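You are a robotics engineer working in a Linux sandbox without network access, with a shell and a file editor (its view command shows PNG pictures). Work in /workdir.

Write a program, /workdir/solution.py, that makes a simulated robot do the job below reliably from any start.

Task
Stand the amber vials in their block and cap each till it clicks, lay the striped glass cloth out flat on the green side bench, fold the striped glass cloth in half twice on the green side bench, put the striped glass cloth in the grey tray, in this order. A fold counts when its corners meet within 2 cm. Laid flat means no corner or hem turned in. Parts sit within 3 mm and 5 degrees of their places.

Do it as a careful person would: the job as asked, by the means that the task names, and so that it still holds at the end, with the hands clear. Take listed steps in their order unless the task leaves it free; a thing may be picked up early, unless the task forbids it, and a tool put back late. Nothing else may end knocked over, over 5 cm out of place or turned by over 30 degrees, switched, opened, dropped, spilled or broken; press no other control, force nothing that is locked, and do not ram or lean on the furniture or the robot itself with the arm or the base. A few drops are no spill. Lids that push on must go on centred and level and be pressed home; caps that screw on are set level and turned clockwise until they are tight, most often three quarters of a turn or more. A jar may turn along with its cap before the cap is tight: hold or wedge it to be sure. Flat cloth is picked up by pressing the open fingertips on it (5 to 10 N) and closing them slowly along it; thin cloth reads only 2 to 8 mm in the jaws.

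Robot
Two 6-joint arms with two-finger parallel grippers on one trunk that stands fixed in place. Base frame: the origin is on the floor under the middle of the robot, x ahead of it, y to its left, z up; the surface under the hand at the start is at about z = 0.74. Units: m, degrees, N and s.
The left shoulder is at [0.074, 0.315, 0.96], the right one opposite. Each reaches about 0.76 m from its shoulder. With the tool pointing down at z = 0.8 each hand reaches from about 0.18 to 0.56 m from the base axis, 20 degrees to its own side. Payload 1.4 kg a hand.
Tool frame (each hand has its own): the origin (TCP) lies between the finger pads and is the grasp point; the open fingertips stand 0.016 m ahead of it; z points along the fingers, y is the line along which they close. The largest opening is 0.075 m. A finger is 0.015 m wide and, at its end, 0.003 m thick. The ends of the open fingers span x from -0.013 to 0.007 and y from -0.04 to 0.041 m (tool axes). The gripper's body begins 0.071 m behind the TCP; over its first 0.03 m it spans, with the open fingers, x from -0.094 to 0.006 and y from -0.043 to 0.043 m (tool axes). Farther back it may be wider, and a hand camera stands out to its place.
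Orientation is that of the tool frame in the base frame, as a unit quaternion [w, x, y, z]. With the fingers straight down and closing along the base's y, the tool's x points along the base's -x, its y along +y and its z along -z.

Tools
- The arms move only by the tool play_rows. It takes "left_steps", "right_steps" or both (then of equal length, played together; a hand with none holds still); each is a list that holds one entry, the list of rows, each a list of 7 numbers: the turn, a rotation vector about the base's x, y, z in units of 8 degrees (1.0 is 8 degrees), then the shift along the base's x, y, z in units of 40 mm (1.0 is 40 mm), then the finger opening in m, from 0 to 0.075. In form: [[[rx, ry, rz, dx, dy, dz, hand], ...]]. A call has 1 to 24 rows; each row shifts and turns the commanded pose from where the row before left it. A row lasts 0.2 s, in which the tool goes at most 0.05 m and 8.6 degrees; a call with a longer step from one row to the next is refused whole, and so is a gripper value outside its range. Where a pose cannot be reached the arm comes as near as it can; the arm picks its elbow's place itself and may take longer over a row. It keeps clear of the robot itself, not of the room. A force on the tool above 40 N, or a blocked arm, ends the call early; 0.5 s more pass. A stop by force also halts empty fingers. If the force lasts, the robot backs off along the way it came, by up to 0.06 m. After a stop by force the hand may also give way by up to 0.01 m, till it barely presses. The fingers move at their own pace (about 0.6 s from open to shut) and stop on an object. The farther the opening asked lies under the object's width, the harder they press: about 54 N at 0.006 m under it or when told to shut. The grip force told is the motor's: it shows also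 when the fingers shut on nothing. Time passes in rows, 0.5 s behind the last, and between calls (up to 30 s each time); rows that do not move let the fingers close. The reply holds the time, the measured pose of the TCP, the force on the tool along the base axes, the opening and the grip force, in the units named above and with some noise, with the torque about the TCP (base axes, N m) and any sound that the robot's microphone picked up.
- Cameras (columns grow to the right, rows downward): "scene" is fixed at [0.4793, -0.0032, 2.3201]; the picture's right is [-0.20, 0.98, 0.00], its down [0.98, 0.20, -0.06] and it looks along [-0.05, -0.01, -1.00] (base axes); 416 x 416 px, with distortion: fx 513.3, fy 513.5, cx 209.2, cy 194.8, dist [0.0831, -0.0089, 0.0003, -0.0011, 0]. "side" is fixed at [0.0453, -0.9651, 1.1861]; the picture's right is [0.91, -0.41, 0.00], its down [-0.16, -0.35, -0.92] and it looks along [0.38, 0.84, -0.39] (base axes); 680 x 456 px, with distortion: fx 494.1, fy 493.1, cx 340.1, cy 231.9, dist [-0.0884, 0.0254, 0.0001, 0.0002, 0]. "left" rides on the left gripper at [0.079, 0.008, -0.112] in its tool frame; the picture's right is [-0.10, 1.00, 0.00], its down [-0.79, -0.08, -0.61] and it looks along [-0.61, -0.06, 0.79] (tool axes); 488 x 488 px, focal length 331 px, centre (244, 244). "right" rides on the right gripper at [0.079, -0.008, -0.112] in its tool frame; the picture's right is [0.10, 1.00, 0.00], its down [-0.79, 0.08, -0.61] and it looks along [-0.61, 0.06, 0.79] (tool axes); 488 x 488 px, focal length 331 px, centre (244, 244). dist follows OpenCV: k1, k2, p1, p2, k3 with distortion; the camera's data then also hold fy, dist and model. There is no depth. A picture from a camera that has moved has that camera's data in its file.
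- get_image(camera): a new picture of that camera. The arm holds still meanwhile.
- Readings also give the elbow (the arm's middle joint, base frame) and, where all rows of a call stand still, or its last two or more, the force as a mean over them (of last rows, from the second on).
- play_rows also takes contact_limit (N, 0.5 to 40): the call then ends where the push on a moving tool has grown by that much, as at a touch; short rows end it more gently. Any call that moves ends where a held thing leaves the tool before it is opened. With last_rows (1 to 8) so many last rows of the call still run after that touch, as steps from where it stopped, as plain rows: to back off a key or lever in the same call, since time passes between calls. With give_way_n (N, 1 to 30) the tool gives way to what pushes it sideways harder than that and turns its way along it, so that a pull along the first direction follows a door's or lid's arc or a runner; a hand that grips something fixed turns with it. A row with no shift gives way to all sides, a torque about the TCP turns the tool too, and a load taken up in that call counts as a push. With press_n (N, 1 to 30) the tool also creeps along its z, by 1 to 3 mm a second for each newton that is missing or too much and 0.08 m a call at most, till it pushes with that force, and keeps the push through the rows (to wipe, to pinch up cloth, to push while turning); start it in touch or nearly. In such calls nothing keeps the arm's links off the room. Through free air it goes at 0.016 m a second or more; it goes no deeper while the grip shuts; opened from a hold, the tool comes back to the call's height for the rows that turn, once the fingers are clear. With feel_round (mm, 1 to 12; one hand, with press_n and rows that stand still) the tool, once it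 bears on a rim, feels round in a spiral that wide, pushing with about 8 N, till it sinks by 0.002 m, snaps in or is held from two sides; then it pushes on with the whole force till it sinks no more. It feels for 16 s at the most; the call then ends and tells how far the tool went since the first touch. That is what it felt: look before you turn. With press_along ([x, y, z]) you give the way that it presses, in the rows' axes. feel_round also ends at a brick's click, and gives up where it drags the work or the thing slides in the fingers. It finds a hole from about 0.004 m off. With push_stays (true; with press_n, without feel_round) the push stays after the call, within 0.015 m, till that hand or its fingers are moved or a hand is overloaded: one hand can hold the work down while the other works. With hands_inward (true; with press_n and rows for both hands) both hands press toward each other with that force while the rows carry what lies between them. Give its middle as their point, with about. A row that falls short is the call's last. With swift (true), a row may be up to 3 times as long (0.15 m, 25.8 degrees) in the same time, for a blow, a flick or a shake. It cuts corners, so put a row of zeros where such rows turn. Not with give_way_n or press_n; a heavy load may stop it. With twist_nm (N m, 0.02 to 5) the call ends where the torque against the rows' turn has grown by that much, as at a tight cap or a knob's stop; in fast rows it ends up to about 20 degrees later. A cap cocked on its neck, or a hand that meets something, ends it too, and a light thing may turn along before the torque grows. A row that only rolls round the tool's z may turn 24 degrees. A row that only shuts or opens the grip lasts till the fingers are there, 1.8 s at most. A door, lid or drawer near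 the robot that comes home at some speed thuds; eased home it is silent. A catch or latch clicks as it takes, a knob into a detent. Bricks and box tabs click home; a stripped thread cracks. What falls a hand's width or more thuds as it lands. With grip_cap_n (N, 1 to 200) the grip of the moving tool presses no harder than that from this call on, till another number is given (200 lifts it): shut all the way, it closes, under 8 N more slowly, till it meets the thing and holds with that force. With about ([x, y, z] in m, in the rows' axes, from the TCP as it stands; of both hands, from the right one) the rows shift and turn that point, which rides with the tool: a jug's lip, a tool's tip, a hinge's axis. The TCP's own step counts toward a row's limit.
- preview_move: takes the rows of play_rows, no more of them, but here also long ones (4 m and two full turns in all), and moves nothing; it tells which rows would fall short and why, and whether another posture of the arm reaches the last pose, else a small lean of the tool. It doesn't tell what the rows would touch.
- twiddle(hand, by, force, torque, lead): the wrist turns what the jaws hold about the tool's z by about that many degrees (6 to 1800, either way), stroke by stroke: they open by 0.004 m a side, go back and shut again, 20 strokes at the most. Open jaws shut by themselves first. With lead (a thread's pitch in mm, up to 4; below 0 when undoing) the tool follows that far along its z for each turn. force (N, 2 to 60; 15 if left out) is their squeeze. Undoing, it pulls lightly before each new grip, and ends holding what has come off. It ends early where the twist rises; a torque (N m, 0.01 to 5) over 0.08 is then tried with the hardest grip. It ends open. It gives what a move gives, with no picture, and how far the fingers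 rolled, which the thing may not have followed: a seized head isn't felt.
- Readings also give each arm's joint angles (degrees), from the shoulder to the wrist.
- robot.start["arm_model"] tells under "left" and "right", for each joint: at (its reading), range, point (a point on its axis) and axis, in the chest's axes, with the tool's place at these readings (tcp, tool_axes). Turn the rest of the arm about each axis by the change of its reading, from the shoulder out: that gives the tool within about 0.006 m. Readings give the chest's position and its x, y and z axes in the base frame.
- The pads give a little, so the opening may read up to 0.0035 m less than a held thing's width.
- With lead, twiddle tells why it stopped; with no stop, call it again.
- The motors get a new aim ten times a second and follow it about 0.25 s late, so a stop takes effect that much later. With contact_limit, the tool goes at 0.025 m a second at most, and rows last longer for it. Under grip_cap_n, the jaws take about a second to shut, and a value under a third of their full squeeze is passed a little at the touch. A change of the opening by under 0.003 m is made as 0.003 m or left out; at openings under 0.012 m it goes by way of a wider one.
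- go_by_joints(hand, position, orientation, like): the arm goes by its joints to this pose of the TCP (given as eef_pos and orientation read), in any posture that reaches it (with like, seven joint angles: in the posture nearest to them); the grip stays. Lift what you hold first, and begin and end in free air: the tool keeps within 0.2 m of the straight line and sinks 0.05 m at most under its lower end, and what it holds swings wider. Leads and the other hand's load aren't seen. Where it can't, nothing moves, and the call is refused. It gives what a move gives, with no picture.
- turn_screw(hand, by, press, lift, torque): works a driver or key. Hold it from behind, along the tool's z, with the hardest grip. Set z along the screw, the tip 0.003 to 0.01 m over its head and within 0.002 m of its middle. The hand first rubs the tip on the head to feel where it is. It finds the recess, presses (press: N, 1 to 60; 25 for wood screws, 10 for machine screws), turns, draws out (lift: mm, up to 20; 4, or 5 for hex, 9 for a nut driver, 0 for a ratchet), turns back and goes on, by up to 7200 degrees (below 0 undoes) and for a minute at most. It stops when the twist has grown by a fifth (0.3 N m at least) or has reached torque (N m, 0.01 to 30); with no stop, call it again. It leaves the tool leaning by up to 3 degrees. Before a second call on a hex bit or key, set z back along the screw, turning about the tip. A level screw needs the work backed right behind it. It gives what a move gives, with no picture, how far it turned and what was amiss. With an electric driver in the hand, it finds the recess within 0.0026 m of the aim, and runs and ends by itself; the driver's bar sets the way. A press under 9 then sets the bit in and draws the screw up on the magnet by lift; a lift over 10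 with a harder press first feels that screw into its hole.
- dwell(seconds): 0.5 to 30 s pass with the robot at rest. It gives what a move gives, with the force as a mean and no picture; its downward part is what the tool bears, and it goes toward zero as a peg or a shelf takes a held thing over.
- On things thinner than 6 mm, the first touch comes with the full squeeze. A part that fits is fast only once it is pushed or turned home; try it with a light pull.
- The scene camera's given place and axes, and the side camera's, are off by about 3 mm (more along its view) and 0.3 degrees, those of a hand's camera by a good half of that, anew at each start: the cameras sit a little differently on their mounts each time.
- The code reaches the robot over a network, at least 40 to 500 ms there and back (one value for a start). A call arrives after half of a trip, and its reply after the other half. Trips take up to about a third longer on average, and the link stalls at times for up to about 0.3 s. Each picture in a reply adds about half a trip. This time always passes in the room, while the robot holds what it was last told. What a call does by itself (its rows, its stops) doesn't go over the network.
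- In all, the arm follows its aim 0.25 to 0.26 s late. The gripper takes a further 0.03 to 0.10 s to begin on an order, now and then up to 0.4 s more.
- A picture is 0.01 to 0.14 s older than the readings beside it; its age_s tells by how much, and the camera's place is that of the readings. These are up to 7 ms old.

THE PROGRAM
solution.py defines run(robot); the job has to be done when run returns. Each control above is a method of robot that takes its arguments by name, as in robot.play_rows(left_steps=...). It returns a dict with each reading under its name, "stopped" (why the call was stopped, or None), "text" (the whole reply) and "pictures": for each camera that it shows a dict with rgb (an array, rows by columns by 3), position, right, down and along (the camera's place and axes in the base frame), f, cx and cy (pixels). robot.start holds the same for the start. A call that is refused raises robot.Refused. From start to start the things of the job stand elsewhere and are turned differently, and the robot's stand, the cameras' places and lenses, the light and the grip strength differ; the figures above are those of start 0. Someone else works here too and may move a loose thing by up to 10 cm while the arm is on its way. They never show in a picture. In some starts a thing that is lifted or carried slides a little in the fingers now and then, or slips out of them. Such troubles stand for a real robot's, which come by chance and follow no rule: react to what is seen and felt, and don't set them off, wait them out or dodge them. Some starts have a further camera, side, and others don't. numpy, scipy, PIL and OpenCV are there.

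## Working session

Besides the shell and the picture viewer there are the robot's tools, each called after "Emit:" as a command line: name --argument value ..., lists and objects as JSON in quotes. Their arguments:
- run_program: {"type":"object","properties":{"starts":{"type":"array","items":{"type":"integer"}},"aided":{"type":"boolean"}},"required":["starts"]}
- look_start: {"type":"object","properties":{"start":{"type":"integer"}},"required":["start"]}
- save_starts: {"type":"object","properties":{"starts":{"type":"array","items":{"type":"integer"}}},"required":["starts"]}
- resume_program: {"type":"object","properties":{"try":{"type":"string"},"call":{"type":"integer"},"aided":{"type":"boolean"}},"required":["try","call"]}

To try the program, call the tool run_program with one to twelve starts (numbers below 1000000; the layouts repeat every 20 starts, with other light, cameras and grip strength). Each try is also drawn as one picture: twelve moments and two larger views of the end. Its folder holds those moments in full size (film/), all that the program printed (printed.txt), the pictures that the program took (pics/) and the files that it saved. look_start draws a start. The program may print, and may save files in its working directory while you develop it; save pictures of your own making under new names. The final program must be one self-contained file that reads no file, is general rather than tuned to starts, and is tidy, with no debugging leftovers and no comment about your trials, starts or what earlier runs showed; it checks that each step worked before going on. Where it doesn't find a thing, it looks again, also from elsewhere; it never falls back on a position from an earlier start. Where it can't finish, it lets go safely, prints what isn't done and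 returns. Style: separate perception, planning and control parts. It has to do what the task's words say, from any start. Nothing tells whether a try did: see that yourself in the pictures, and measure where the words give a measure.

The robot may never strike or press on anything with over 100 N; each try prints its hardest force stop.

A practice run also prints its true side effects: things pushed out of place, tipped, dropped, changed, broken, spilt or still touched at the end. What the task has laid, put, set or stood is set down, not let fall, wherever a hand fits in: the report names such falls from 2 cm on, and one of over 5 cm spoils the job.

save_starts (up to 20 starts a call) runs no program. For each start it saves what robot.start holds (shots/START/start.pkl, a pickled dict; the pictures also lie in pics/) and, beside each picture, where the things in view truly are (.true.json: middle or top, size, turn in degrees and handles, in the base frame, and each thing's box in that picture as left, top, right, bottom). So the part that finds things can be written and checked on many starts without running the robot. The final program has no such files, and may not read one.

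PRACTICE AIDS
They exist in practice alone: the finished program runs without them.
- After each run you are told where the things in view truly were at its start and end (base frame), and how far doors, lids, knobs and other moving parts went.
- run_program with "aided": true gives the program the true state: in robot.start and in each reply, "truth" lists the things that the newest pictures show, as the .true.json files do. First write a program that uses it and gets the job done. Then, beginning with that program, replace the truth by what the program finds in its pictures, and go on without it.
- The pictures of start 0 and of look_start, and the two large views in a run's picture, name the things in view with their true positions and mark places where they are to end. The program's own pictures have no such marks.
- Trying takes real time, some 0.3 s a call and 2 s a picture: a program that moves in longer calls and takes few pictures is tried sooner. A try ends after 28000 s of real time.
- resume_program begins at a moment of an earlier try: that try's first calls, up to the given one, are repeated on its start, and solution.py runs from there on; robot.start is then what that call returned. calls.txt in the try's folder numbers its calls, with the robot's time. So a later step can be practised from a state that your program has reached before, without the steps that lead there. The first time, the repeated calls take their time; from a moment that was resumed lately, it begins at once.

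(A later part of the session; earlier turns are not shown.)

```bash
cd /workdir; cat src/b_ucloth.py; cat dev/e31.py; cat dev/x_log.py
```

```text
# =====================================================================================================
# Perception: the cloth
# =====================================================================================================

CLOTH_LENGTH, CLOTH_WIDTH, STRIPE_WIDTH, STRIPE_PITCH = 0.474, 0.336, 0.009, 0.056
VIAL_TOP = BLOCK_TOP + 0.04


def heap_posts(views, survey):
    """The crumpled cloth as posts: the largest patch where no picture shows the bare bench or a landmark."""
    near, y = survey.bench.pose[0], survey.block.pose[1]
    plan = Plan((near + 0.01, y - 0.7), (near + BENCH_DEPTH - 0.01, y + 0.1), 0.008)
    levels = np.array([greenness(view, plan.pixels(view, BENCH_Z + 0.004)) for view in views])
    mask = np.any(levels < 0.4, axis=0) & ~np.any(levels > 0.6, axis=0)
    mask &= ~survey.block.covers(plan.xy, BLOCK_SIZE, 0.015) & ~survey.tray.covers(plan.xy, TRAY_SIZE, 0.02)
    depth = ndimage.distance_transform_edt(largest(ndimage.binary_opening(mask, iterations=2))) * plan.cell
    return [(*plan.xy[i, j], 0.004, BENCH_Z + min(1.2 * depth[i, j], 0.07)) for i, j in np.argwhere(depth > 0)
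            if depth[i, j] < 0.02 or i % 2 == j % 2 == 0]


def shows_cloth(view, in_tray):
    """Per pixel, 1 on the cloth and 0 on the green bench and on dark things; the tray differs by its cool colour."""
    levels = [1 - view.green / view.bench_green, view.light - view.bench_light + 1.7]
    return np.clip(np.min(levels + [(view.red + view.amber + 0.05) / 0.1] * in_tray, axis=0), 0, 1)


def prism(points, top):
    return np.array([at_height(point, z) for point in points for z in (BENCH_Z, top)])


def hide_vials(view, block):
    for centre in block.placed(hole_centres()):
        view.hide(prism(circle(CAP.radius, 8)[0] + centre, VIAL_TOP), 2)


def without_landmarks(view, survey, hide_tray=True):
    """The picture with the block, the vials and the tray marked as telling nothing."""
    view = copy.copy(view)
    view.clear = view.clear.copy()
    hide_vials(view, survey.block)
    view.hide(prism(survey.block.placed(rectangle(BLOCK_SIZE, 0, 1.0, 0)[0]), BLOCK_TOP), 2)
    if hide_tray:
        view.hide(prism(survey.tray.placed(rectangle(TRAY_SIZE, 0, 1.0, 0.008)[0]), TRAY_TOP), 2)
    return view


def sight_of_tip(view, survey, spot):
    """Where the lowest tip of cloth that hangs over this spot seems to be, or None if it does not show against the bench."""
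    pixels = np.dstack(np.indices(view.clear.shape)[::-1])
    rays, (x, y, _) = view.rays(pixels), np.moveaxis(view.on_plane(pixels, BENCH_Z), -1, 0)
    points = view.position + rays * norm((spot - view.position)[:2]) / np.linalg.norm(rays[..., :2], axis=-1, keepdims=True)
    on_bench = (abs(x - survey.bench.pose[0] - BENCH_DEPTH / 2) < BENCH_DEPTH / 2 - 0.02) & (abs(y - np.mean(survey.ends)) < np.ptp(survey.ends) / 2 - 0.02)
    cloth = (shows_cloth(view, False) > 0.5) & on_bench & (without_landmarks(view, survey).clear > 0)
    points = points[largest(ndimage.binary_opening(cloth & (np.linalg.norm((points - spot)[..., :2], axis=-1) < 0.12), iterations=2))]
    if len(points) < 200 or np.ptp(points[:, 2]) < 0.025:
        return None
    return at_height(points[points[:, 2] < points[:, 2].min() + 0.03].mean(axis=0), points[:, 2].min())


def find_lowest_tip(views, survey, spot):
    """The lowest tip of the hanging cloth from two pictures, or None if they do not agree."""
    eyes, sights = np.array([view.position for view in views]), [sight_of_tip(view, survey, spot) for view in views]
    if any(sight is None for sight in sights):
        return None
    rays = sights - eyes
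    points = eyes + rays * np.linalg.solve(rays[:, :2].T * (1, -1), (eyes[1] - eyes[0])[:2])[:, None]
    note("  tip", np.round(points * 1e3).tolist())
    return points.mean(axis=0) if np.ptp(points[:, 2]) < 0.025 and norm((points[0] - spot)[:2]) < 0.13 else None


def edge_offset(view, point, inward):
    """How far inward of this point an edge of the cloth lies that runs across that way, or 0 if it does not show."""
    steps = np.arange(-0.035, 0.035, 0.0005)
    pixels = view.project(point + 0.004 * UP + steps[:, None] * inward + np.arange(-0.07, 0.07, 0.004)[:, None, None] * np.cross(inward, UP))
    cloth, clear = sample(shows_cloth(view, False), pixels) > 0.5, sample(view.clear, pixels) > 0.99
    edges = [steps[k] for k, line in zip(cloth.argmax(axis=1), clear) if k >= 6 and line[k - 6:k + 6].all()]
    note("  edges", np.round(np.array(edges) * 1e3).astype(int).tolist())
    return np.median(edges) if len(edges) > 5 else 0.0


class ClothMap:
    """The cloth seen from above, pieced together from pictures."""

    def __init__(self, views, survey, in_tray=False):
        self.survey, self.in_tray, near = survey, in_tray, survey.bench.pose[0]
        plan = self.plan = Plan((near + 0.002, max(survey.ends[0], -0.8)), (near + BENCH_DEPTH - 0.01, min(survey.ends[1], 0.8)), 0.002)
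        z, weights, layers = BENCH_Z + (0.008 if in_tray else 0.002), [], []
        for view in (without_landmarks(view, survey, not in_tray) for view in views):
            inside = cv2.distanceTransform(np.pad(view.clear, 1).astype(np.uint8), cv2.DIST_L2, 3)[1:-1, 1:-1]
            images = np.dstack([inside, shows_cloth(view, in_tray), view.red]).astype(np.float32)
            seen = cv2.remap(images, plan.pixels(view, z).astype(np.float32), None, cv2.INTER_LINEAR)
            height, spread = view.position[2] - z, np.sum((plan.xy - view.position[:2]) ** 2, axis=-1)
            weights.append(np.clip(seen[..., 0] / 15 - 0.07, 0, 1) ** 2 * height ** 6 / (height ** 2 + spread) ** 5)
            layers.append(np.moveaxis(seen[..., 1:], -1, 0))
        weights, layers = np.array(weights), np.array(layers)
        self.known = weights.max(axis=0) > 0
        self.cover, self.red = np.sum(weights[:, None] * layers, axis=0) / np.maximum(weights.sum(axis=0), 1e-12)
        solid = ndimage.binary_dilation(ndimage.binary_erosion(self.cover > 0.5, iterations=3), iterations=10)
        labels, count = ndimage.label(ndimage.binary_opening(solid & (self.cover > 0.5)))
        striped = np.bincount(labels[self.red > 0.25], minlength=count + 2)[1:]
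        self.mask = ndimage.binary_fill_holes(labels == striped.argmax() + 1) & (striped.max() > 60)
        self.cells = np.pad(plan.xy[self.mask], ((0, 0), (0, 1)), constant_values=BENCH_Z)
        self.area = len(self.cells) * plan.cell ** 2 / (CLOTH_LENGTH * CLOTH_WIDTH)
        rims = cv2.findContours(self.mask.astype(np.uint8), cv2.RETR_EXTERNAL, cv2.CHAIN_APPROX_NONE)[0]
        self.outline = np.array([plan.point(index[::-1]) for rim in rims for index in rim[:, 0]]).reshape(-1, 3)

    def at(self, layer, points):
        return ndimage.map_coordinates(layer.astype(np.float32), self.plan.index(points).T, order=1)

    def found(self):
        return self.area > 0.03

    def unseen_rim(self):
        """The points of the outline beyond which the pictures show nothing."""
        rim, survey = self.outline, self.survey
        beside = survey.tray.covers(rim, TRAY_SIZE, 0.02) & (not self.in_tray) | survey.block.covers(rim, BLOCK_SIZE, 0.025)
        return rim[(self.at(ndimage.binary_dilation(~self.known, iterations=2), rim) > 0.5) & ~beside]

    def inward(self, point, radius=0.05):
        """The direction from a point of the outline into the cloth."""
        return unit(self.cells[np.linalg.norm(self.cells - point, axis=1) < radius].mean(axis=0) - point)

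    @cached_property
    def tips(self):
        """The places where the outline turns sharply outward or touches its hull."""
        rim = self.outline
        back, on = (unit_rows(np.roll(rim, shift, axis=0) - rim) for shift in (11, -11))
        hollow = self.at(self.mask, rim + 0.008 * unit_rows(back + on)) < 0.5
        sharpness = np.sum(back * on, axis=1) - 2 * hollow + np.linspace(0, 1e-6, len(rim))
        numbers = list(np.nonzero((sharpness > -0.7) & (sharpness == ndimage.maximum_filter1d(sharpness, 25, mode="wrap")))[0])
        for point in cv2.approxPolyDP(cv2.convexHull(rim[:, :2].astype(np.float32)), 0.008, True)[:, 0]:
            distances = np.linalg.norm(rim[:, :2] - point, axis=1)
            numbers += [distances.argmin()] * bool(distances[numbers].min(initial=1.0) > 0.03)
        return [Tip(self, number) for number in numbers]

    @cached_property
    def stripes(self):
        """The points that lie on stripes, and the stripes' bearings there."""
        slope = np.gradient(ndimage.gaussian_filter(np.clip(self.red, 0, 0.6), 1.0))
        doubled = ndimage.gaussian_filter((slope[0] + 1j * slope[1]) ** 2, 2.5)
        on = self.mask & (self.red > 0.25)
        return self.cells[on[self.mask]], np.degrees(np.angle(-doubled[on])) / 2

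    def shows_hem(self, start, end, inward):
        """How much of the strip along this line has only stripes that run along it, as beside a long edge on top."""
        (points, bearings), length = self.stripes, norm(end - start)
        share, depth = (points - start) @ (end - start) / length ** 2, (points - start) @ inward
        parallel, strip = np.abs(wrap(2 * (bearings - bearing(end - start)))) < 50, (depth > -0.015) & (depth < 0.08)
        one_stripe = STRIPE_WIDTH * 0.14 * length / self.plan.cell ** 2
        good, bad = (np.histogram(share[strip & which], 6, (0.08, 0.92))[0] / one_stripe for which in (parallel, ~parallel))
        return np.mean((good > 0.45) & (bad < np.maximum(0.35, 0.6 * good))) - 0.5 * bad.mean()

    def span(self, point, way, reach=0.35):
        """How far back and how far on the line through a point of the cloth stays on it."""
        steps = np.arange(-reach, reach, 0.0005)
        cover = np.where(ndimage.binary_erosion(self.mask, iterations=2), 1, self.cover)
        return steps[np.nonzero(largest(self.at(cover, point + steps[:, None] * way) > 0.5) | (np.abs(steps) < 0.0004))[0][[0, -1]]]


class Tip:
    """A place where the outline sticks out, and how well it matches a corner of the cloth that lies open."""

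    def __init__(self, seen, number):
        rim = np.roll(seen.outline, -number, axis=0)
        self.point, self.inward, self.match = rim[0], seen.inward(rim[0]), 0.0
        self.long = self.short = self.red_hem = None
        legs = [part[:np.argmax(far > 0.055)][4:] for part in (rim, rim[::-1]) for far in [np.linalg.norm(part - rim[0], axis=1)]]
        if min(map(len, legs)) < 8:
            return
        middles = [leg.mean(axis=0) for leg in legs]
        ways = [unit(np.linalg.svd(leg - middle)[2][0]) for leg, middle in zip(legs, middles)]
        ways = [way * np.sign(way @ (middle - rim[0])) for way, middle in zip(ways, middles)]
        skew = abs(np.degrees(np.arcsin(np.clip(ways[0] @ ways[1], -1, 1))))
        if skew > 35 or unit(ways[0] + ways[1]) @ self.inward < 0.5:
            return
        vertex = middles[0] + ways[0] * np.linalg.lstsq(np.column_stack([ways[0], -ways[1]]), middles[1] - middles[0], rcond=None)[0][0]
        crooked = max(np.std(np.cross(leg, way)[:, 2]) for leg, way in zip(legs, ways))
        u, v = (grid.reshape(-1, 1) for grid in np.meshgrid(np.arange(0.006, 0.056, 0.004), np.arange(0.002, 0.072, 0.002)))
        fits = []
        for long, red_hem, shift in np.ndindex(2, 2, 3):
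            first = (STRIPE_PITCH - STRIPE_WIDTH / 2, STRIPE_WIDTH / 2)[red_hem] + 0.003 * (shift - 1)
            stripes = np.exp(-(((v[:, 0] - first + STRIPE_PITCH / 2) % STRIPE_PITCH - STRIPE_PITCH / 2) / 0.005) ** 2) * (red_hem | (v[:, 0] > 0.02))
            red = np.clip(seen.at(seen.red, vertex + u * ways[long] + v * ways[1 - long]), 0.1, 0.5)
            fits.append((np.corrcoef(stripes, red + 1e-9 * u[:, 0])[0, 1], long, red_hem))
        likeness, long, red_hem = max(fits)
        self.long, self.short, self.red_hem = ways[long], ways[1 - long], bool(red_hem)
        self.match = likeness - max(skew - 10, 0) / 100 - 100 * max(crooked - 0.0012, 0) - 25 * max(norm(vertex - rim[0]) - 0.005, 0)
        if self.is_corner():
            self.inward = unit(self.long + self.short)

    def is_corner(self):
        return self.match > 0.55


class Quad:
    """The cloth's outline as four corners: near left, near right, far right and far left."""

    def __init__(self, seen):
        self.seen, rim = seen, seen.outline
        points, bearings = seen.stripes
        turn = np.degrees(np.angle(np.exp(4j * np.radians(bearings)).sum())) / 4
        self.ahead, self.left = direction(turn), direction(turn + 90)
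        self.stripes_across = np.mean(np.abs(wrap(2 * (bearings - turn))) > 90) > 0.5
        numbers = [int(np.argmax(rim @ direction(turn + angle))) for angle in (135, 225, 315, 45)]
        self.corners = rim[numbers]
        self.centre = self.corners.mean(axis=0)
        self.sides = np.linalg.norm(np.roll(self.corners, -1, axis=0) - self.corners, axis=1)
        self.size = np.ptp(rim @ self.ahead), np.ptp(rim @ self.left)
        self.matches = np.array([max((tip.match for tip in seen.tips if norm(tip.point - corner) < 0.015), default=0.0)
                                 for corner in self.corners])
        chords = self.corners[:, :2].astype(np.float32)
        offsets = np.array([-cv2.pointPolygonTest(chords, (float(x), float(y)), True) for x, y, _ in rim])
        self.bulge, self.dent = offsets.max(), -offsets.min()

    def end(self, side, ahead=0.0):
        """The point of the left (1) or right (-1) end so far ahead of its middle, and the way inward from there."""
        near, far = self.corners[[0, 3] if side > 0 else [1, 2]]
        inward = unit(np.cross(near - far, UP)) * -side
        points = (near + far) / 2 + 0.03 * inward + (ahead + np.linspace(-0.02, 0.02, 5))[:, None] * unit(far - near)
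        return points[2] + np.median([self.seen.span(point, inward)[0] for point in points]) * inward, inward

    def hem_middle(self, side):
        """As end, for the open cloth. The middle is found by the stripe that runs beside it, away from the red hem."""
        seen, (point, inward) = self.seen, self.end(side)
        to_red_hem = np.sign((seen.stripes[0].mean(axis=0) - self.centre) @ self.ahead) * self.ahead
        line = point + np.arange(-0.028, 0.02, 0.0005)[:, None] * to_red_hem
        red = np.mean([seen.at(seen.red, line + depth * inward) for depth in (0.014, 0.02, 0.026)], axis=0)
        return line[ndimage.gaussian_filter1d(red, 5).argmax()] + STRIPE_WIDTH / 2 * to_red_hem, inward

    def true_corner(self, number):
        """Where this corner ought to lie, and the way out to it."""
        across, along, opposite = self.corners[[3 - number, number ^ 1, number ^ 2]]
        long, short = unit(across - opposite), unit(along - opposite)
        ideal, outward = across + along - opposite, unit(long + short)
        inside = ideal - 0.08 * outward
        rim = inside + self.seen.span(inside, outward)[1] * outward
        return (self.corners[number] if self.matches[number] > 0.7 else rim + np.clip((ideal - rim) @ outward, 0.008, 0.025) * outward), outward

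    def is_open(self):
        """Whether most of the cloth lies open, its long side from left to right."""
        return self.seen.area > 0.88 and self.stripes_across

    def is_flat(self, least_match):
        short = np.abs(self.sides - np.tile((CLOTH_LENGTH, CLOTH_WIDTH), 2)) / np.tile((0.025, 0.02), 2)
        return self.seen.area > 0.94 and short.max() < 1 and self.matches.min() > least_match and self.bulge < 0.015 and self.dent < 0.02

    def is_folded(self, times):
        """Whether the outline is roughly that of the cloth folded in half so many times."""
        excess = np.array(self.size) - (CLOTH_WIDTH / 2, CLOTH_LENGTH / times)
        return bool(self.stripes_across and -0.04 < excess.min() and excess.max() < 0.06 and self.seen.area > 0.4 / times)

    def mismatch(self, times):
        """How far the outline is from that of a fold whose corners meet; up to 1 they do."""
        seen, centre = self.seen, self.centre
        (right, left), (near, far) = seen.span(centre, self.left), seen.span(centre, self.ahead)
        depths = np.array([np.ptp(seen.span(centre + along * self.left, self.ahead)) for along in np.linspace(right + 0.02, left - 0.02, 5)])
        ends = np.array([seen.span(centre + along * self.ahead, self.left) for along in np.linspace(near + 0.02, far - 0.02, 3)])
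        depth, length, least_match = ((0.166, 0.477, 0.8), (0.174, 0.237, 0.6))[times - 1]
        note("  measures", np.round(depths * 1e3), np.round(np.ptp(ends, axis=1) * 1e3), np.round((ends[2] - ends[0]) * 1e3), np.round(np.array(self.size) * 1e3), np.round(self.matches, 2), round(self.bulge * 1e3))
        return max(np.abs(depths - depth).max() / 0.008, np.abs(np.ptp(ends, axis=1) - length).max() / 0.008,
                   np.abs(ends[2] - ends[0]).max() / (0.007 * times), (np.array(self.size) - (depth, length)).max() / 0.01,
                   (1 - self.matches[2:].min()) / (1 - least_match), self.bulge / 0.015)
import traceback
RNG=np.random.default_rng(START)
class Late(Exception): pass
def now(): return [l[2]['t'] for l in _R[0].log if l[2].get('t') is not None][-1]
LIMIT=[1700]
PA=((.25,.076,14),(.5,.12,28),(.75,.08,41),(.92,.042,51),(1,.011,55)); PB=OPT['path']
def vary(tag,g):
    if tag=='fold_across':
        a,p=[(0.,PB),(.018,PB),(.034,PB),(.03,PA)][RNG.integers(4)]; OPT.update(ahead=a,path=p); return note('FOLD 2',a,'B' if p is PB else 'A')
    if tag in ('fold_lengthwise','stow'): return note({'stow':'STOW'}.get(tag,'FOLD 1'))
    if tag=='catch':
        OPT.update(rise=float(RNG.choice([.008,.018])),depth=float(RNG.choice([.015,.028]))); return note('CATCH',OPT['rise'],OPT['depth'])
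    if now()>LIMIT[0]: raise Late()
    if tag=='iron': return note('IRON',g)
    note('V',tag,dict(side=int(g.side),merit=round(float(g.merit),1),m=[round(float(t.match),2) for t in g.tips.values()]))
def tell_quad(q): note('Q %.2f'%q.seen.area,np.round(q.sides*1e3),np.round(q.matches,2),'%.0f %.0f'%(q.bulge*1e3,q.dent*1e3),'flat' if q.is_flat(.8) else '')
_done=SpreadPlan.is_done
def is_done(self,quad):
    _done(self,quad); return quad.is_flat(np.interp(self.open_looks,(1,3,5),(.75,.6,.2)))
SpreadPlan.is_done=is_done
_find=find_lowest_tip
def find_lowest_tip(views,survey,spot):
    tip=_find(views,survey,spot); T=cloth_truth()[0]
    if T is not None:
        low=T[T[:,2].argmin()]; note('  lowest',int(T[:,2].argmin()),np.round(low*1e3),'error',None if tip is None else np.round((tip-low)*1e3))
        if (tip is None or norm(tip-low)>.045) and low[2]<BENCH_Z+.16: note('  USING TRUTH'); return low
    return tip
_good=ClothWork.is_good
def is_good(self,quad,times):
    ok=_good(self,quad,times); T=cloth_truth()[0]
    return ok and (times==1 or T is None or max(norm(a-b) for a in T for b in T)<.026)
ClothWork.is_good=is_good
def go(R):
    W=Workplace(R); W.calibrate()
    C=ClothWork(W); C.block.home=W.survey.block.pose; C.TIME_ALLOWED=1e5; OPT['slack']=4.0; LIMIT[0]=now()+560; crashes=0
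    try:
        while now()<LIMIT[0]-150:
            note('CYCLE',now())
            try: C.attempt(C.work_through)
            except Late: raise
            except Exception:
                note('CRASH',traceback.format_exc()); crashes+=1
                if crashes>3: break
                C.let_go()
            note('DONE',[int(v) for v in C.done.values()])
    except Late: pass


import pickle, time, json
np.set_printoptions(precision=4, suppress=True, linewidth=160)
_LOG=open('note.txt','w')
def note(*a):
    print(*a,file=_LOG); _LOG.flush()
class Log:
    def __init__(s,robot):
        s.r=robot; s.Refused=robot.Refused; s.start=robot.start; s.log=[('start',{},s.slim(robot.start))]; s.n=0; s.truth=robot.start.get('truth'); s.t0=time.time()
    def slim(s,r):
        r=dict(r); r['pictures']={c:{k:v for k,v in p.items() if k!='rgb'} for c,p in r.get('pictures',{}).items()}; return r
    def __getattr__(s,n):
        def f(**k):
            t=time.time()
            r=getattr(s.r,n)(**k); r['real']=time.time()-t; s.log.append((n,k,s.slim(r))); s.n+=1
            if r.get('truth'): s.truth=r['truth']
            ex={a:b for a,b in r.items() if not (a.startswith(('left_','right_','chest','stopped in')) or 'allow a turn' in a or a in('text','t','truth','pictures','real','taken')) and b is not None}
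            if ex: note('   #%d t=%s %s'%(s.n,r.get('t'),n),ex)
            return r
        return f
    def save(s):
        pickle.dump(s.log,open('log.pkl','wb')); note('real time',time.time()-s.t0)
    def thing(s,name): return [t for t in s.truth if name in t['name']]
_DBG=[]; _R=[]
def dbg(view,things,name,mark=None):
    im=view.rgb[:,:,::-1].copy(); im[view.clear==0]=im[view.clear==0]*0.7+(40,0,0); k=2
    im=cv2.resize(im,None,fx=k,fy=k,interpolation=cv2.INTER_CUBIC); px=[]
    for K,f,a in things: px+=list(view.project(f+K.outline(view.position-f-0.5*K.height*a,a)[0]))
    if mark is not None: px+=list(view.project(mark.outline(view)[1]))
    for q in px: cv2.circle(im,tuple(int(round(v)) for v in np.clip((q+0.5)*k-0.5,-99,1999)),1,(0,255,255),-1)
    cv2.imwrite('d%03d_%s.png'%(_R[0].n,name),im[60:620,200:760])
def truth_near(p):
    t=[t for t in (_R[0].truth or []) if 'centre' in t]
    if not t: return ''
    t=sorted(t,key=lambda t:norm(np.array(t['centre'])-p))[:2]
    return [(a['name'][:7],np.round((np.array(a['centre'])-p)*1e3).astype(int).tolist()[:2],a.get('foot_top_z'),a.get('tilt')) for a in t if norm((np.array(a['centre'])-p)[:2])<0.02]
def run(robot):
    R=Log(robot); _R.append(R)
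    try: go(R)
    except Exception:
        import traceback; note(traceback.format_exc()); print(traceback.format_exc()[-300:])
    finally: R.save()
def cloth_truth():
    c=_R[0].thing('cloth') if _R[0].truth else []
    return (np.array(c[0]['own_corners']),c[0]) if c else (None,None)
def tell(tag):
    C,c=cloth_truth()
    if C is None: return note('T',tag,'#',_R[0].n)
    d=lambda i,j:int(norm(C[i]-C[j])*1e3)
    note('T',tag,'#',_R[0].n,'t',_R[0].log[-1][2].get('t'),str(np.round(C*1e3).astype(int).tolist()).replace(' ',''),c['lies_open'],'top',c['top_z'],'d01,32,03,12,02,13',d(0,1),d(3,2),d(0,3),d(1,2),d(0,2),d(1,3))
def truth(tag,cam='side'):
    R=_R[0]
    if not R.truth: return
    if cam is None: R.get_image(camera='scene'); return tell(tag)
    for k in {cam,'side'}:
        if k in R.start['pictures']: cv2.imwrite('s%03d_%s_%s.png'%(R.n,tag.split()[0],k),R.get_image(camera=k)['pictures'][k]['rgb'][:,:,::-1])
    if 'side' not in R.start['pictures']: R.get_image(camera='scene')
    tell(tag)
_LAST={}
def mosaic(views,plan,z=.742):
    ws=[];ims=[]
    for v in views:
        px=plan.pixels(v,z).astype(np.float32); ins=cv2.remap(cv2.distanceTransform(np.pad(v.clear,1).astype(np.uint8),cv2.DIST_L2,3)[1:-1,1:-1],px,None,cv2.INTER_LINEAR)
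        h=v.position[2]-z; sp=np.sum((plan.xy-v.position[:2])**2,-1); ws.append((np.clip(ins/15-.07,0,1)**2*h**6/(h*h+sp)**5)**4+1e-20); ims.append(cv2.remap(v.rgb[:,:,::-1].copy(),px,None,cv2.INTER_CUBIC))
    ws=np.array(ws); return ((ws[...,None]*np.array(ims)).sum(0)/ws.sum(0)[...,None]).astype(np.uint8)
def show(m,tag,views):
    c=(m.outline.max(0)+m.outline.min(0))/2 if len(m.outline) else vec(.45,0,0); plan=Plan(c[:2]-(.25,.325),c[:2]+(.25,.325),.001); im=mosaic(views,plan)[:500,:650].copy()
    f=lambda p:tuple(np.clip(plan.index(p)[::-1],-99,1999).astype(int).tolist()); C,c=cloth_truth()
    for k,p in enumerate([] if C is None else C): cv2.circle(im,f(p),9,(0,255,255) if k in(1,2) else (255,0,255),1)
    cv2.putText(im,'%d:%d %.2f'%(START,_R[0].n,m.area),(4,24),0,.8,(0,255,255),2)
    _LAST.update(im=im,f=f,name='m%04d.jpg'%_R[0].n); cv2.imwrite(_LAST['name'],im); tell(tag)
    S=m.survey; _LOOKS.append(dict(n=_R[0].n,ns=[v.n for v in views],C=C,tray=S.tray.pose.copy(),block=S.block.pose.copy(),open=c and c['lies_open'])); pickle.dump(_LOOKS,open('looks.pkl','wb'))
_LOOKS=[]
_picture=Arms.picture
def _numbered(s,*a,**k):
    v=_picture(s,*a,**k); v.n=_R[0].n; return v
Arms.picture=_numbered
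def mark_places(places):
    for h,p in places.items(): cv2.line(_LAST['im'],*[_LAST['f'](p[:3]+k*.025*direction(p[3]+90)) for k in (1,-1)],(255,80,0),2)
    cv2.imwrite(_LAST['name'],_LAST['im'])
def tell_quad(q,edges=()):
    note('Q %.2f'%q.seen.area,np.round(q.sides*1e3),np.round(q.matches,2),'%.0f %.0f'%(q.bulge*1e3,q.dent*1e3),'flat' if q.is_flat() else '')
def vary(*a): pass
import os
START=int(os.getcwd().split('start')[-1].split('_')[0]) if 'start' in os.getcwd() else 0
def closed(*a): pass

def closeup(C,hand,point,tag):
    pose=gaze(C.models[hand],point,.25,-C.models[hand].radial(point),0,120)
    if pose is None: return
    C.tips.go({hand:pose}); v=C.arms.picture(hand); plan=Plan(point[:2]-.11,point[:2]+.11,.0005); im=mosaic([v],plan)[:436,:436].copy(); T,c=cloth_truth()
    for k,p in enumerate([] if T is None else T): cv2.circle(im,tuple(np.clip(plan.index(p)[::-1],-99,1999).astype(int).tolist()),14,(0,255,255) if k in(1,2) else (255,0,255),1)
    cv2.drawMarker(im,(220,220),(255,80,0),0,10); cv2.putText(im,'%d:%d %s'%(START,_R[0].n,tag),(4,24),0,.8,(0,255,255),2); cv2.imwrite('c%04d.jpg'%_R[0].n,im); tell('close-'+tag)

def hanging(view,survey,spot):
    im=view.rgb[:,:,::-1].copy(); T,c=cloth_truth(); s=sight_of_tip(view,survey,spot); P=lambda p:tuple(np.clip(view.project(p),-99,999).astype(int).tolist())
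    for k,p in enumerate([] if T is None else T): cv2.circle(im,P(p),7,(0,255,255) if k in(1,2) else (255,0,255),1)
    if s is not None: cv2.drawMarker(im,P(s),(255,80,0),0,14)
    cv2.imwrite('h%04d.jpg'%_R[0].n,im); tell('hanging')
```

```bash
cd /workdir; diff src_030/e_ucloth.py src/e_ucloth.py | grep '^<' | cut -c3- ; echo ------; diff src_030/c_uplan.py src/c_uplan.py | grep '^<' | cut -c3-
```

```text
OPT = dict(nip=0.048, margin=0.01, press=13.0, apex=0.12, lean=55, bias=0.012, over=0.08, top=0.036, span=0.03, skim=0.005, inside=0.01, iron=10.0, lean1=22, wide1=0.05, slack=1.0)
    def hang(self, places, wide):
        """Pinches the cloth with one hand and trails it."""
        (hand,) = places
        self.tips.park(other(hand))
        self.tips.pinch(places, wide + 0.005)
        self.trail(hand)
        between = (tips.tip("left") + tips.tip("right") + centre) / 3
        tips.carry({h: shifted(tips.place(h), 0.06 * UP + 0.008 * unit(between - tips.tip(h))) for h in HANDS},
                   self.pair(centre, apart, headings))
        """Takes the cloth by two tips, stretches it and lays it so that it trails."""
        tips = self.tips
        headings = {h: places[h][3] + grasp.turn(h) for h in HANDS}
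        apart = self.stretch(0.36 if grasp.side else 0.42, headings)
        way = 1 if (grasp.side < 0) != grasp.turn_over else -1
        end = self.spot(way * (CLOTH_WIDTH / 2 - 0.02), 0.0 if grasp.side else -0.02)
        ends = self.pair(end, apart + 0.012 * abs(grasp.side), headings)
        self.lay_down(ends, way * AHEAD, 0.31 if grasp.side or apart < 0.5 else 0.26)
        if grasp.side and not grasp.turn_over:
            tips.smooth_out(HANDS, wide)
        else:
            tips.release(*HANDS)
    def smooth_corner(self, hand, corner, outward, *how):
                return self.tips.stroke(hand, stroke, *how)
                self.attempt(self.iron_corner, *quad.true_corner(corner))
            vary("edge" if grasp.side else "pair" if len(places) > 1 else "hang", grasp)
            if len(places) > 1 and self.attempt(self.spread_by, grasp, places, plan.wide):
                plan.worked(grasp, None)
            elif len(places) == 1 and self.attempt(self.hang, places, plan.wide):
                plan.worked(grasp, at_height(self.tips.tip(*places), BENCH_Z))
        """Nips the right end of the doubled cloth and lays it on the left end."""
        tips, hand, (edge, inward), (hem, back) = self.tips, "left", quad.end(-1), quad.end(1)
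        path = [{hand: place} for place in plan_turnover(start, end, OPT["apex"], OPT["lean"])]
        tips.carry(*path[:2], speed=0.12)
        truth("turned", "right")
        tips.carry(*path[2:], speed=0.1)
        truth("laid", hand); note("  at", np.round((tips.tip(hand) - end[:3]) * 1e3))
    def iron_fold(self, quad):
        self.smooth_corner("left", quad.corners[3], unit(quad.ahead + quad.left), 0.011, OPT["iron"], 15)

        quad = self.repeat(self.iron_fold, quad, lambda quad: False)
------
MOST_TWIST, PINCH_TILT, CLEAN_CORNER = 108.0, 18.0, 0.8
def plan_turnover(start, end, apex, lean):
    return [start + share * (end - start) + (0, 0, height, 0, 0, -share * lean)
            for share, height in ((0.25, 0.63 * apex), (0.5, apex), (0.75, 0.67 * apex), (0.92, 0.042), (1, 0.011))]
        self.merit, self.tips, self.side, self.turn_over = merit, tips, side, False
        """How far the hand must turn, after the pinch, for the cloth to hang untwisted from left to right."""
        tip, across = self.tips[hand], self.tips[other(hand)].point - self.tips[hand].point
def far_grasps(seen):
    """Pairs of tips that lie far apart."""
    return [Grasp(10 * length + 0.4 * sum(tip.is_corner() for tip in tips.values()), tips) for tips in tip_pairs(seen)
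            for length in [norm(tips["left"].point - tips["right"].point)] if length > 0.32]


def single_grasps(seen, models, last):
    """Single tips: corners and those that stick out far, but not the one that was held last."""
    return [Grasp(10 * norm(tip.point - (middle if last is None else last)) + tip.is_corner(), {hand: tip})
        self.models, self.held, self.shunned = models, None, []
        self.widest, self.stale, self.diagonals, self.misses, self.steps = 0.0, 0, 0, 0, 0
                                          grasp.turn(hand) if len(grasp.tips) > 1 else 0.0) for hand, tip in grasp.tips.items()}
        pairs = far_grasps(seen) if self.diagonals < 2 and (not fresh or seen.area > 0.4) else []
        for grasps in (edges, pairs, single_grasps(seen, self.models, self.held)):
        return choice or self.best_of(handy_grasps(seen, self.models), room)
    def worked(self, grasp, held):
        self.widest, self.diagonals = self.widest * abs(grasp.side), (self.diagonals + 1) * (len(grasp.tips) > 1 and not grasp.side)
        self.held, self.misses, self.shunned, self.free = held, 0, [], vec(-1, -1, 1, 1) * grasp.side > 0
```

```bash
cd /workdir; cat src/d_ctrl.py; sed -n 1,120p src/e_job.py
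```

```text
# =====================================================================================================
# Control
# =====================================================================================================

ROW_SHIFT, ROW_TURN, ROW_TIME, ROWS_PER_CALL = 0.04, 8.0, 0.2, 24
JOINT_STIFFNESS = vec(80, 80, 80, 10, 10, 10)


class Trouble(Exception):
    """A step that did not work."""


class Friction:
    """How far an arm's joints trail their command: by an offset, and by a lag against the way each last moved."""

    def __init__(self):
        self.state = np.column_stack([np.zeros(6), np.radians([0.18, 0.8, 0.55, 0.4, 0.35, 0.3])])
        self.doubt = np.tile(np.diag(np.radians([0.3, 0.1]) ** 2), (6, 1, 1))
        self.side = np.zeros(6)

    def commands(self, at, command, path):
        """Joint commands with which joints that stand at these angles follow the path."""
        commands = []
        for wanted in path:
            moving = np.abs(wanted - at) > np.radians(0.06)
            self.side, at = np.where(moving, np.sign(wanted - at), self.side), np.where(moving, wanted, at)
            command = np.where(moving, wanted + self.state[:, 0] + self.side * self.state[:, 1], command)
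            commands.append(command)
        return commands

    def blur(self, degrees):
        self.doubt[:, 0, 0] += np.radians(degrees) ** 2

    def learn(self, trail):
        for j in np.nonzero(self.side)[0]:
            slope = vec(1, self.side[j])
            gain = self.doubt[j] @ slope / (slope @ self.doubt[j] @ slope + np.radians(0.18) ** 2)
            self.state[j] += gain * (trail[j] - slope @ self.state[j])
            self.doubt[j] += np.diag(np.radians([0.04, 0.01]) ** 2) - np.outer(gain, slope @ self.doubt[j])


class Arms:
    """Moves the two hands. All poses are true ones; the arm models turn them into the robot's own."""

    def __init__(self, robot):
        self.robot, self.reading, self.heard = robot, robot.start, ""
        self.model = {h: ArmModel(robot.start, h) for h in HANDS}
        self.friction = {h: Friction() for h in HANDS}
        self.told = {h: self.read(h) for h in HANDS}
        self.goal = {h: self.pose(h) for h in HANDS}
        self.jaws = {h: OPEN for h in HANDS}

    def read(self, hand):
        w, x, y, z = self.reading[hand + "_orientation"]
        return np.array(self.reading[hand + "_eef_pos"], float), Rotation.from_quat([x, y, z, w]).as_matrix()

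    def joints(self, hand):
        return self.model[hand].solve(*self.read(hand))[0]

    def pose(self, hand):
        return self.model[hand].pose(self.joints(hand))

    def opening(self, hand):
        return float(self.reading[hand + "_opening"])

    def force(self, hand):
        return np.array(self.reading.get(hand + "_mean force", self.reading[hand + "_force"]), float)

    def picture(self, camera, **options):
        picture = self.robot.get_image(camera=camera)["pictures"][camera]
        return HandView(picture, self.model[camera], self.opening(camera), **options) if camera in HANDS else View(picture)

    def send(self, tracks, **options):
        """Plays one commanded (position, axes, opening) per row and hand. Tells why it stopped, if it did."""
        rows, paths = {h: [] for h in tracks}, {h: [self.told[h]] for h in tracks}
        for row in zip(*tracks.values()):
            steps = {h: (rotvec(R @ paths[h][-1][1].T), p - paths[h][-1][0]) for h, (p, R, _) in zip(tracks, row)}
            longest = max(max(np.degrees(norm(turn)) / 8.5, norm(shift) / 0.049) for turn, shift in steps.values())
            parts = int(longest) + 1
            for (hand, (turn, shift)), (_, _, jaws) in list(zip(steps.items(), row)) * parts:
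                values = *np.degrees(turn) / parts / ROW_TURN, *shift / parts / ROW_SHIFT, np.clip(jaws, 0, OPEN)
                rows[hand].append([round(float(v), 6) for v in values])
                paths[hand].append((paths[hand][-1][0] + shift / parts, rot(turn / parts) @ paths[hand][-1][1]))
        count, self.heard = len(next(iter(rows.values()))), ""
        size = int(np.ceil(count / np.ceil(count / ROWS_PER_CALL)))
        for first in range(0, count, size):
            try:
                self.reading = self.robot.play_rows(**{h + "_steps": [rows[h][first:first + size]] for h in rows}, **options)
            except self.robot.Refused as refusal:
                self.relax(*rows)
                return str(refusal)
            self.heard += self.reading["text"]
            for hand in rows:
                self.jaws[hand], self.told[hand] = rows[hand][first:first + size][-1][6], paths[hand][first:first + size + 1][-1]
            stopped = self.reading["stopped"] or next((key for key in self.reading if "out of reach" in key), None)
            if stopped:
                self.relax(*rows)
                return stopped
        return None

    def relax(self, *hands):
        """Makes the pose that a hand has got to its command and its goal, so that it no longer presses or pulls."""
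        for hand in hands:
            at, self.told[hand] = self.reading, self.read(hand)
            try:
                self.reading = self.robot.go_by_joints(hand=hand, position=at[hand + "_eef_pos"],
                                                       orientation=at[hand + "_orientation"], like=at[hand + "_joint angles"])
            except self.robot.Refused:
                self.friction[hand].blur(1.0)
            self.goal[hand], self.friction[hand].side = self.pose(hand), np.zeros(6)

    def follow(self, tracks, **options):
        """Leads the hands along true (position, axes, opening) rows, allowing for the joints' friction."""
        commanded = {}
        for hand, track in tracks.items():
            model, path = self.model[hand], [self.model[hand].joints(p, R) for p, R, _ in track]
            commands = self.friction[hand].commands(self.joints(hand), model.solve(*self.told[hand])[0], path)
            commanded[hand] = [(*model.forward(q), row[2]) for q, row in zip(commands, track)]
            self.friction[hand].blur(0.1 * min(norm(path[-1] - self.joints(hand)), 1.0))
            self.goal[hand] = track[-1][:2]
        return self.send(commanded, **options)

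    def through(self, stations, speed=0.2, **options):
        """Moves through stations, each {hand: (position, axes[, opening])}; the hands arrive together."""
        return self.follow(plan_rows(self.model, self.goal, self.jaws, stations, speed), **options)

    def move(self, hand, p, R=None, jaws=None, **options):
        R = self.goal[hand][1] if R is None else R
        return self.through([{hand: (p, R, self.jaws[hand] if jaws is None else jaws)}], **options)

    def shift(self, hand, by, **options):
        return self.move(hand, self.goal[hand][0] + by, **options)

    def hold(self, jaws, rows=1, **options):
        """Keeps the commands and sets the {hand: opening}."""
        return self.send({h: [(*self.told[h], jaws[h])] * rows for h in jaws}, **options)

    def settle(self, *hands, within=0.001, tries=2):
        """Brings hands that are in free air closer to their goals."""
        for attempt in range(tries + 1):
            tracks = {}
            for hand in hands:
                self.friction[hand].learn(self.model[hand].solve(*self.told[hand])[0] - self.joints(hand))
                (p, R), (goal, axes) = self.pose(hand), self.goal[hand]
                if norm(p - goal) > within or norm(rotvec(R @ axes.T)) > 12 * within:
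                    tracks[hand] = [(goal, axes, self.jaws[hand])]
            if not tracks or attempt == tries or self.follow(tracks):
                return

    def lead(self, hand, force):
        """By how much the joints' commands must lead the joints for this force at the TCP."""
        points, axes, tcp, _ = self.model[hand].chain(self.joints(hand))
        return np.cross(axes, tcp - points) @ force / JOINT_STIFFNESS

    def push(self, forces, rows=4):
        """Adds {hand: force} to what the hands exert."""
        tracks = {}
        for hand, force in forces.items():
            model, lead = self.model[hand], self.lead(hand, force)
            told = model.solve(*self.told[hand])[0]
            tracks[hand] = [(*model.forward(told + lead * min(k / rows, 1)), self.jaws[hand]) for k in range(1, rows + 2)]
        return self.send(tracks)

    def feel_down(self, hand, newtons):
        """Presses what is held down and feels round until it sinks."""
        if not self.hold({hand: self.jaws[hand]}, rows=2, press_n=newtons, press_along=[0, 0, -1], feel_round=5):
            self.relax(hand)


# =====================================================================================================
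# The job: getting to know the bench
# =====================================================================================================

CRUISE = BENCH_Z + 0.085


class Workplace:
    """The arms, and what is known of the bench."""

    def __init__(self, robot):
        self.arms = Arms(robot)
        self.models, self.survey, self.fixed_views = self.arms.model, None, []
        self.fixed_cameras = [name for name in ("scene", "side") if name in robot.start["pictures"]]

    def look(self, poses):
        poses = {hand: pose for hand, pose in poses.items() if pose is not None}
        if poses:
            self.arms.through([poses], speed=0.22)
        return [self.arms.picture(hand) for hand in poses]

    def lookouts(self, outward=45, heading=45):
        return {hand: lookout(self.models[hand], outward, heading) for hand in HANDS}

    def find_landmarks(self, survey):
        views = self.fixed_views = [self.arms.picture(name) for name in self.fixed_cameras]
        for edge in map(find_bench_edge, views):
            if survey.bench.pose is None and edge is not None:
                survey.bench.put((edge, 0.0, 0.0))
        for mark, shape in ((survey.block, (BLOCK_SIZE, BLOCK_TOP, range(-30, 31, 10))),
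                            (survey.tray, (TRAY_SIZE, TRAY_TOP - 0.01, range(-45, 46, 5)))):
            (score, pose), view = max(((find_box(view, *shape), view) for view in views), key=lambda match: match[0][0])
            if mark.pose is None and score > 0.6:
                mark.put(pose)
                mark.follow(view, (3, 2))
                mark.put(mark.pose)

    def take_survey(self):
        """Finds the landmarks, and the arms' errors from pictures of them. Tells whether all pictures agree."""
        survey = Survey(self.models)
        for outward, heading in ((45, 45), (0, 0), (-25, -35), (80, 80)):
            if outward < 80 or len(survey.landmarks()) < 3:
                survey.views += self.look(self.lookouts(outward, heading))
            if len(survey.landmarks()) < 3:
                self.find_landmarks(survey)
        if len(survey.landmarks()) < 3:
            return False
        block, tray, close = at_height(survey.block.pose, BLOCK_TOP), at_height(survey.tray.pose, TRAY_TOP), []
        for turn, tilt, distance in ((0, -8, 0.26), (50, 5, 0.25), (0, 30, 0.28), (-50, 5, 0.25), (0, 5, 0.33)):
            close += self.look({"left": gaze(self.models["left"], block, distance, turn, tilt),
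                                "right": gaze(self.models["right"], tray, distance + 0.13, -turn, tilt, 140)})
        survey.views += close
        for hand in HANDS:
            self.models[hand].errors[:] = ArmModel.USUAL
            survey.tips[hand] = find_fingertips(survey.views_of(hand))
            survey.align_wrist(hand)
        survey.adjust((18, 14, 10, 10, 6, 4, 3))
        survey.ends = find_bench_ends(survey.views + self.fixed_views, survey.bench.pose[0])
        self.survey, self.arms.goal = survey, {hand: self.arms.pose(hand) for hand in HANDS}
        shares = [(survey.block if view.model is self.models["left"] else survey.tray).agreement(view) for view in close]
        note("survey", np.round(shares, 2), survey.block.pose, survey.tray.pose, survey.bench.pose[0], survey.ends)
        return min(shares) > 0.3

    def calibrate(self):
        if not any(self.take_survey() for _ in range(3)) and self.survey is None:
            raise Trouble("the bench, the block or the tray was not found")
        self.arms.through([{"right": self.lookouts()["right"]}])


# =====================================================================================================
# The job: vials and caps
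# =====================================================================================================

HOLE_FLOOR, CAP_OVERLAP = BLOCK_TOP - 0.016, 0.010
HOLES = range(4)


class VialWork:
    """Stands the vials in the block and caps them."""

    def __init__(self, place):
        self.arms, self.survey, self.block = place.arms, place.survey, place.survey.block
        self.hand, self.model, self.parts = "left", place.models["left"], Parts(place.survey)
        self.filled, self.unclicked, self.held = {VIAL: set(), CAP: set()}, set(), None
        self.heap = heap_posts(self.survey.views + place.fixed_views, self.survey)
        for view in self.survey.views:
            self.parts.notice(view)

    def seat(self, kind, number):
        """Where the foot of a part is to end."""
        z = HOLE_FLOOR + (VIAL.height - CAP_OVERLAP if kind is CAP else 0.0)
        return self.block.placed(at_height(hole_centres()[number], z))

    def room(self, but=None):
        slab = self.block.placed([(x, y, 0) for x in np.linspace(-0.019, 0.019, 4) for y in np.linspace(-0.079, 0.079, 14)])
        posts = [(x, y, 0.009, BLOCK_TOP) for x, y, _ in slab] + self.heap + self.parts.posts(but)
        posts += [(x, y, 0.008, TRAY_TOP) for x, y, _ in self.survey.tray.placed(rectangle(TRAY_SIZE, 0, 0.02, 0)[0])]
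        posts += [(*self.seat(kind, number)[:2], kind.radius, self.seat(kind, number)[2] + kind.height)
                  for kind, numbers in self.filled.items() for number in numbers if number != but]
        return Room(posts, self.survey)

    def across(self):
        return float(np.degrees(self.block.pose[2]))

    def travel(self, p, R, jaws=None, grip=None):
        """Goes up, over and down to a pose, high enough for the hand and what it holds."""
        arms, hand = self.arms, self.hand
        (start, axes), cloud = arms.goal[hand], hand_cloud(self.model, OPEN)
        cloud = cloud if grip is None else np.vstack([cloud, grip.foot])
        height = CRUISE - min((cloud @ R[2]).min(), (cloud @ axes[2]).min())
        jaws = arms.jaws[hand] if jaws is None else jaws
        stations = [(at_height(start, height), axes)] if start[2] < height - 0.002 else []
        stations += [(at_height(p, max(p[2], height)), R, jaws)] + ([(p, R, jaws)] if p[2] < height else [])
        if arms.through([{hand: station} for station in stations], speed=0.18):
            raise Trouble("the hand was stopped on its way")
        if grip is not None and arms.opening(hand) < 0.01:
            raise Trouble("the %s was lost" % grip.kind.name)
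```

```bash
cd /workdir; ls runs | sed 's/_start.*//' | uniq -c | tail -8; d=$(ls -d runs/030_start* | head -1); grep -v "^   #" $d/note.txt | head -60 | cut -c1-220; cat dev/rp.py
```

```text
      1 024
      1 025
     12 026
     12 027
     12 028
     12 029
     12 030
     12 031
survey [0.94 0.98 0.93 0.96 0.99 0.94 0.91 0.97 0.94 0.93] [0.3919 0.5289 0.0016] [ 0.4542 -0.1488 -0.003 ] 0.1915815045672147 [-0.57  0.86]
CYCLE 42.5
tray [ 0.4538 -0.1471  0.0008] 0 False
  rim 0.0027
tray [ 0.442  -0.4521  0.0013] 0 False
T look # 49 t None [[574,171,741],[547,69,747],[440,181,794],[399,300,741]] 0.26 top 0.811 d01,32,03,12,02,13 105 136 217 161 144 274
Q 0.26 [176. 276. 110. 228.] [0.   0.   0.48 0.  ] 44 43 
V hang {'side': 0, 'merit': 1.6, 'm': [0.48], 'flip': False}
  pressed ('l', array([-0., -0.,  1.]), array([-66.,  18.]), 13.4)
  lifted ('l', 0.0014)
T look # 76 t None [[462,93,741],[568,224,741],[416,10,741],[273,-90,741]] 0.36 top 0.786 d01,32,03,12,02,13 168 174 263 262 94 430
Q 0.36 [481. 100. 425.  46.] [ 0.    0.75  0.   -1.12] 61 2 
V edge {'side': 1, 'merit': 1.0, 'm': [0.0, 0.75], 'flip': False}
  pressed ('l', array([-3., -0.,  0.]), array([-102.,   18.]), 12.2) ('r', array([0., 0., 3.]), array([25., -5.]), 12.2)
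  lifted ('l', 0.0034) ('r', 0.004)
  taut 0.509 0.493
  lay -1.0 top 0.310 run 0.435
  pressed ('l', array([ 6., -8.,  2.]), array([-62.,   0.]), 11.3) ('r', array([3., 8., 1.]), array([48.,  0.]), 11.3)
T look # 105 t None [[499,170,744],[329,274,741],[503,-122,741],[312,-195,746]] 0.52 top 0.766 d01,32,03,12,02,13 199 204 410 432 292 469
Q 0.51 [502. 244. 439.  56.] [-0.1   0.    0.95  0.  ] 117 13 
V edge {'side': -1, 'merit': 1.8, 'm': [-0.1, 0.95], 'flip': False}
  pressed ('l', array([-0., -0.,  1.]), array([-38.,   3.]), 15.7) ('r', array([-1., -2.,  1.]), array([-20.,  18.]), 9.0)
  lifted ('l', 0.0027) ('r', 0.0023)
  taut 0.469 0.438
  lay 1.0 top 0.310 run 0.375
  pressed ('l', array([  3., -12.,   4.]), array([-68.,  23.]), 9.8) ('r', array([ 0., 12., -1.]), array([-44.,  15.]), 5.9)
T look # 137 t None [[426,305,741],[636,256,746],[626,-209,741],[326,-131,745]] 0.84 top 0.773 d01,32,03,12,02,13 215 310 447 465 551 495
Q 0.85 [443. 332. 466. 215.] [0.92 0.   0.94 0.42] 30 28 
V edge {'side': -1, 'merit': 1.8, 'm': [0.42, 0.94], 'flip': False}
  pressed ('l', array([ 1., -1.,  0.]), array([36., 25.]), 12.0) ('r', array([ 1.,  1., -1.]), array([-51.,  25.]), 9.0)
  lifted ('l', 0.0022) ('r', 0.0025)
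  taut 0.469 0.437
  lay 1.0 top 0.310 run 0.375
  pressed ('l', array([  2., -13.,   1.]), array([37., 18.]), 7.1) ('r', array([-0., 11., -1.]), array([-47.,  15.]), 9.1)
T look # 166 t None [[302,266,741],[623,247,745],[616,-215,743],[306,-181,745]] 0.97 top 0.756 d01,32,03,12,02,13 321 311 447 462 574 532
Q 0.98 [438. 333. 461. 333.] [0.92 0.   0.92 0.75] 29 10 
V edge {'side': -1, 'merit': 3.9, 'm': [0.75, 0.92], 'flip': False}
  pressed ('l', array([ 0., -1., -0.]), array([40., 24.]), 12.5) ('r', array([ 1.,  0., -1.]), array([-44.,  18.]), 11.2)
  lifted ('l', 0.0025) ('r', 0.0025)
  taut 0.442 0.424
  lay 1.0 top 0.310 run 0.375
  pressed ('l', array([  2., -11.,   0.]), array([50., 21.]), 6.8) ('r', array([ 3., 10., -1.]), array([-44.,  16.]), 6.1)
T look # 194 t None [[302,265,741],[620,247,743],[617,-216,744],[312,-183,745]] 0.97 top 0.757 d01,32,03,12,02,13 318 306 448 463 574 528
Q 0.98 [440. 331. 462. 329.] [0.93 0.   0.89 0.51] 29 10 
V edge {'side': -1, 'merit': 1.8, 'm': [0.51, 0.89], 'flip': True}
  pressed ('l', array([ 1., -2., -0.]), array([45., 26.]), 11.3) ('r', array([-1.,  1., -1.]), array([-44.,  18.]), 11.0)
  lifted ('l', 0.0023) ('r', 0.0023)
  taut 0.443 0.424
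  lay -1.0 top 0.310 run 0.435
T look # 219 t None [[565,262,741],[312,237,745],[327,-208,756],[541,-194,741]] 0.86 top 0.767 d01,32,03,12,02,13 254 214 456 445 527 488
Q 0.86 [446. 266. 460. 268.] [ 0.33 -0.17  0.18  0.94] 23 3 
V edge {'side': -1, 'merit': 1.8, 'm': [0.94, 0.13], 'flip': False}
  pressed ('l', array([-0.,  0.,  0.]), array([49., 18.]), 12.9) ('r', array([-2., -0., -1.]), array([-65.,  18.]), 9.9)
  lifted ('l', 0.0022) ('r', 0.002)
  taut 0.456 0.427
  lay 1.0 top 0.310 run 0.375
  pressed ('l', array([  2., -10.,   1.]), array([45., 19.]), 6.5) ('r', array([ 3., 12., -0.]), array([-62.,  21.]), 9.7)
T look # 245 t None [[617,256,745],[288,230,756],[314,-238,742],[607,-187,745]] 0.97 top 0.756 d01,32,03,12,02,13 330 297 443 468 579 525
Q 0.99 [465. 299. 474. 329.] [0.88 0.92 0.   0.87] 24 5 
SERIES 0 1 m0.88 0.026 0.007 [290. 228. 740.]
# replay helpers: W,R = replayed(rundir) gives a calibrated Workplace; R.view(n) gives the picture of call n
exec(open('/workdir/dev/lib.py').read())
for _f in sorted(glob.glob('/workdir/src/[a-e]_*.py')): exec(compile(open(_f).read(),_f,'exec'))
import time
QUIET=[not os.environ.get("V")]
def note(*a):
    if not QUIET[0]: print(*a)
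def dbg(*a,**k): pass
def truth_near(p): return ''
class Fake:
    class Refused(Exception): pass
    def __init__(s,d):
        s.d=d; s.L,P=loadpics(d); s.n=0; s.last={}; s.truths={}
        for i,c,p,last,t in P: s.L[i][2]['pictures'][c]=p; s.last[i]=last; s.truths[i]=t
        s.start=s.L[0][2]
    def __getattr__(s,name):
        def f(**k):
            if name=='go_by_joints' and s.L[s.n+1][0]!=name: return s.L[s.n][2]
            s.n+=1; assert s.L[s.n][0]==name,(s.n,name,s.L[s.n][0]); return s.L[s.n][2]
        return f
    def view(s,n,models,**o):
        (c,p),=s.L[n][2]['pictures'].items()
        return HandView(p,models[c],s.last[n][c+'_opening'],**o) if c in HANDS else View(p)
    def views(s,models,cams=HANDS,first=1,**o):
        for n in range(first,len(s.L)):
            if s.L[n][0]=='get_image' and s.L[n][1]['camera'] in cams: yield n,s.view(n,models,**o)
def replayed(d,fresh=False):
    R=Fake(d); f=d+'/W.pkl'
    W=Workplace(R)
    if os.path.exists(f) and not fresh:
        W.arms.robot=None; st=pickle.load(open(f,'rb')); W.__dict__.update(st); W.arms.robot=R
    else:
        W.calibrate(); W.arms.robot=None; pickle.dump(W.__dict__,open(f,'wb')); W.arms.robot=R
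    return W,R
def dots(im,px,col,r=1):
    for q in px: cv2.circle(im,tuple(int(round(a)) for a in np.clip(q,-99,1999)),r,col,-1)
```

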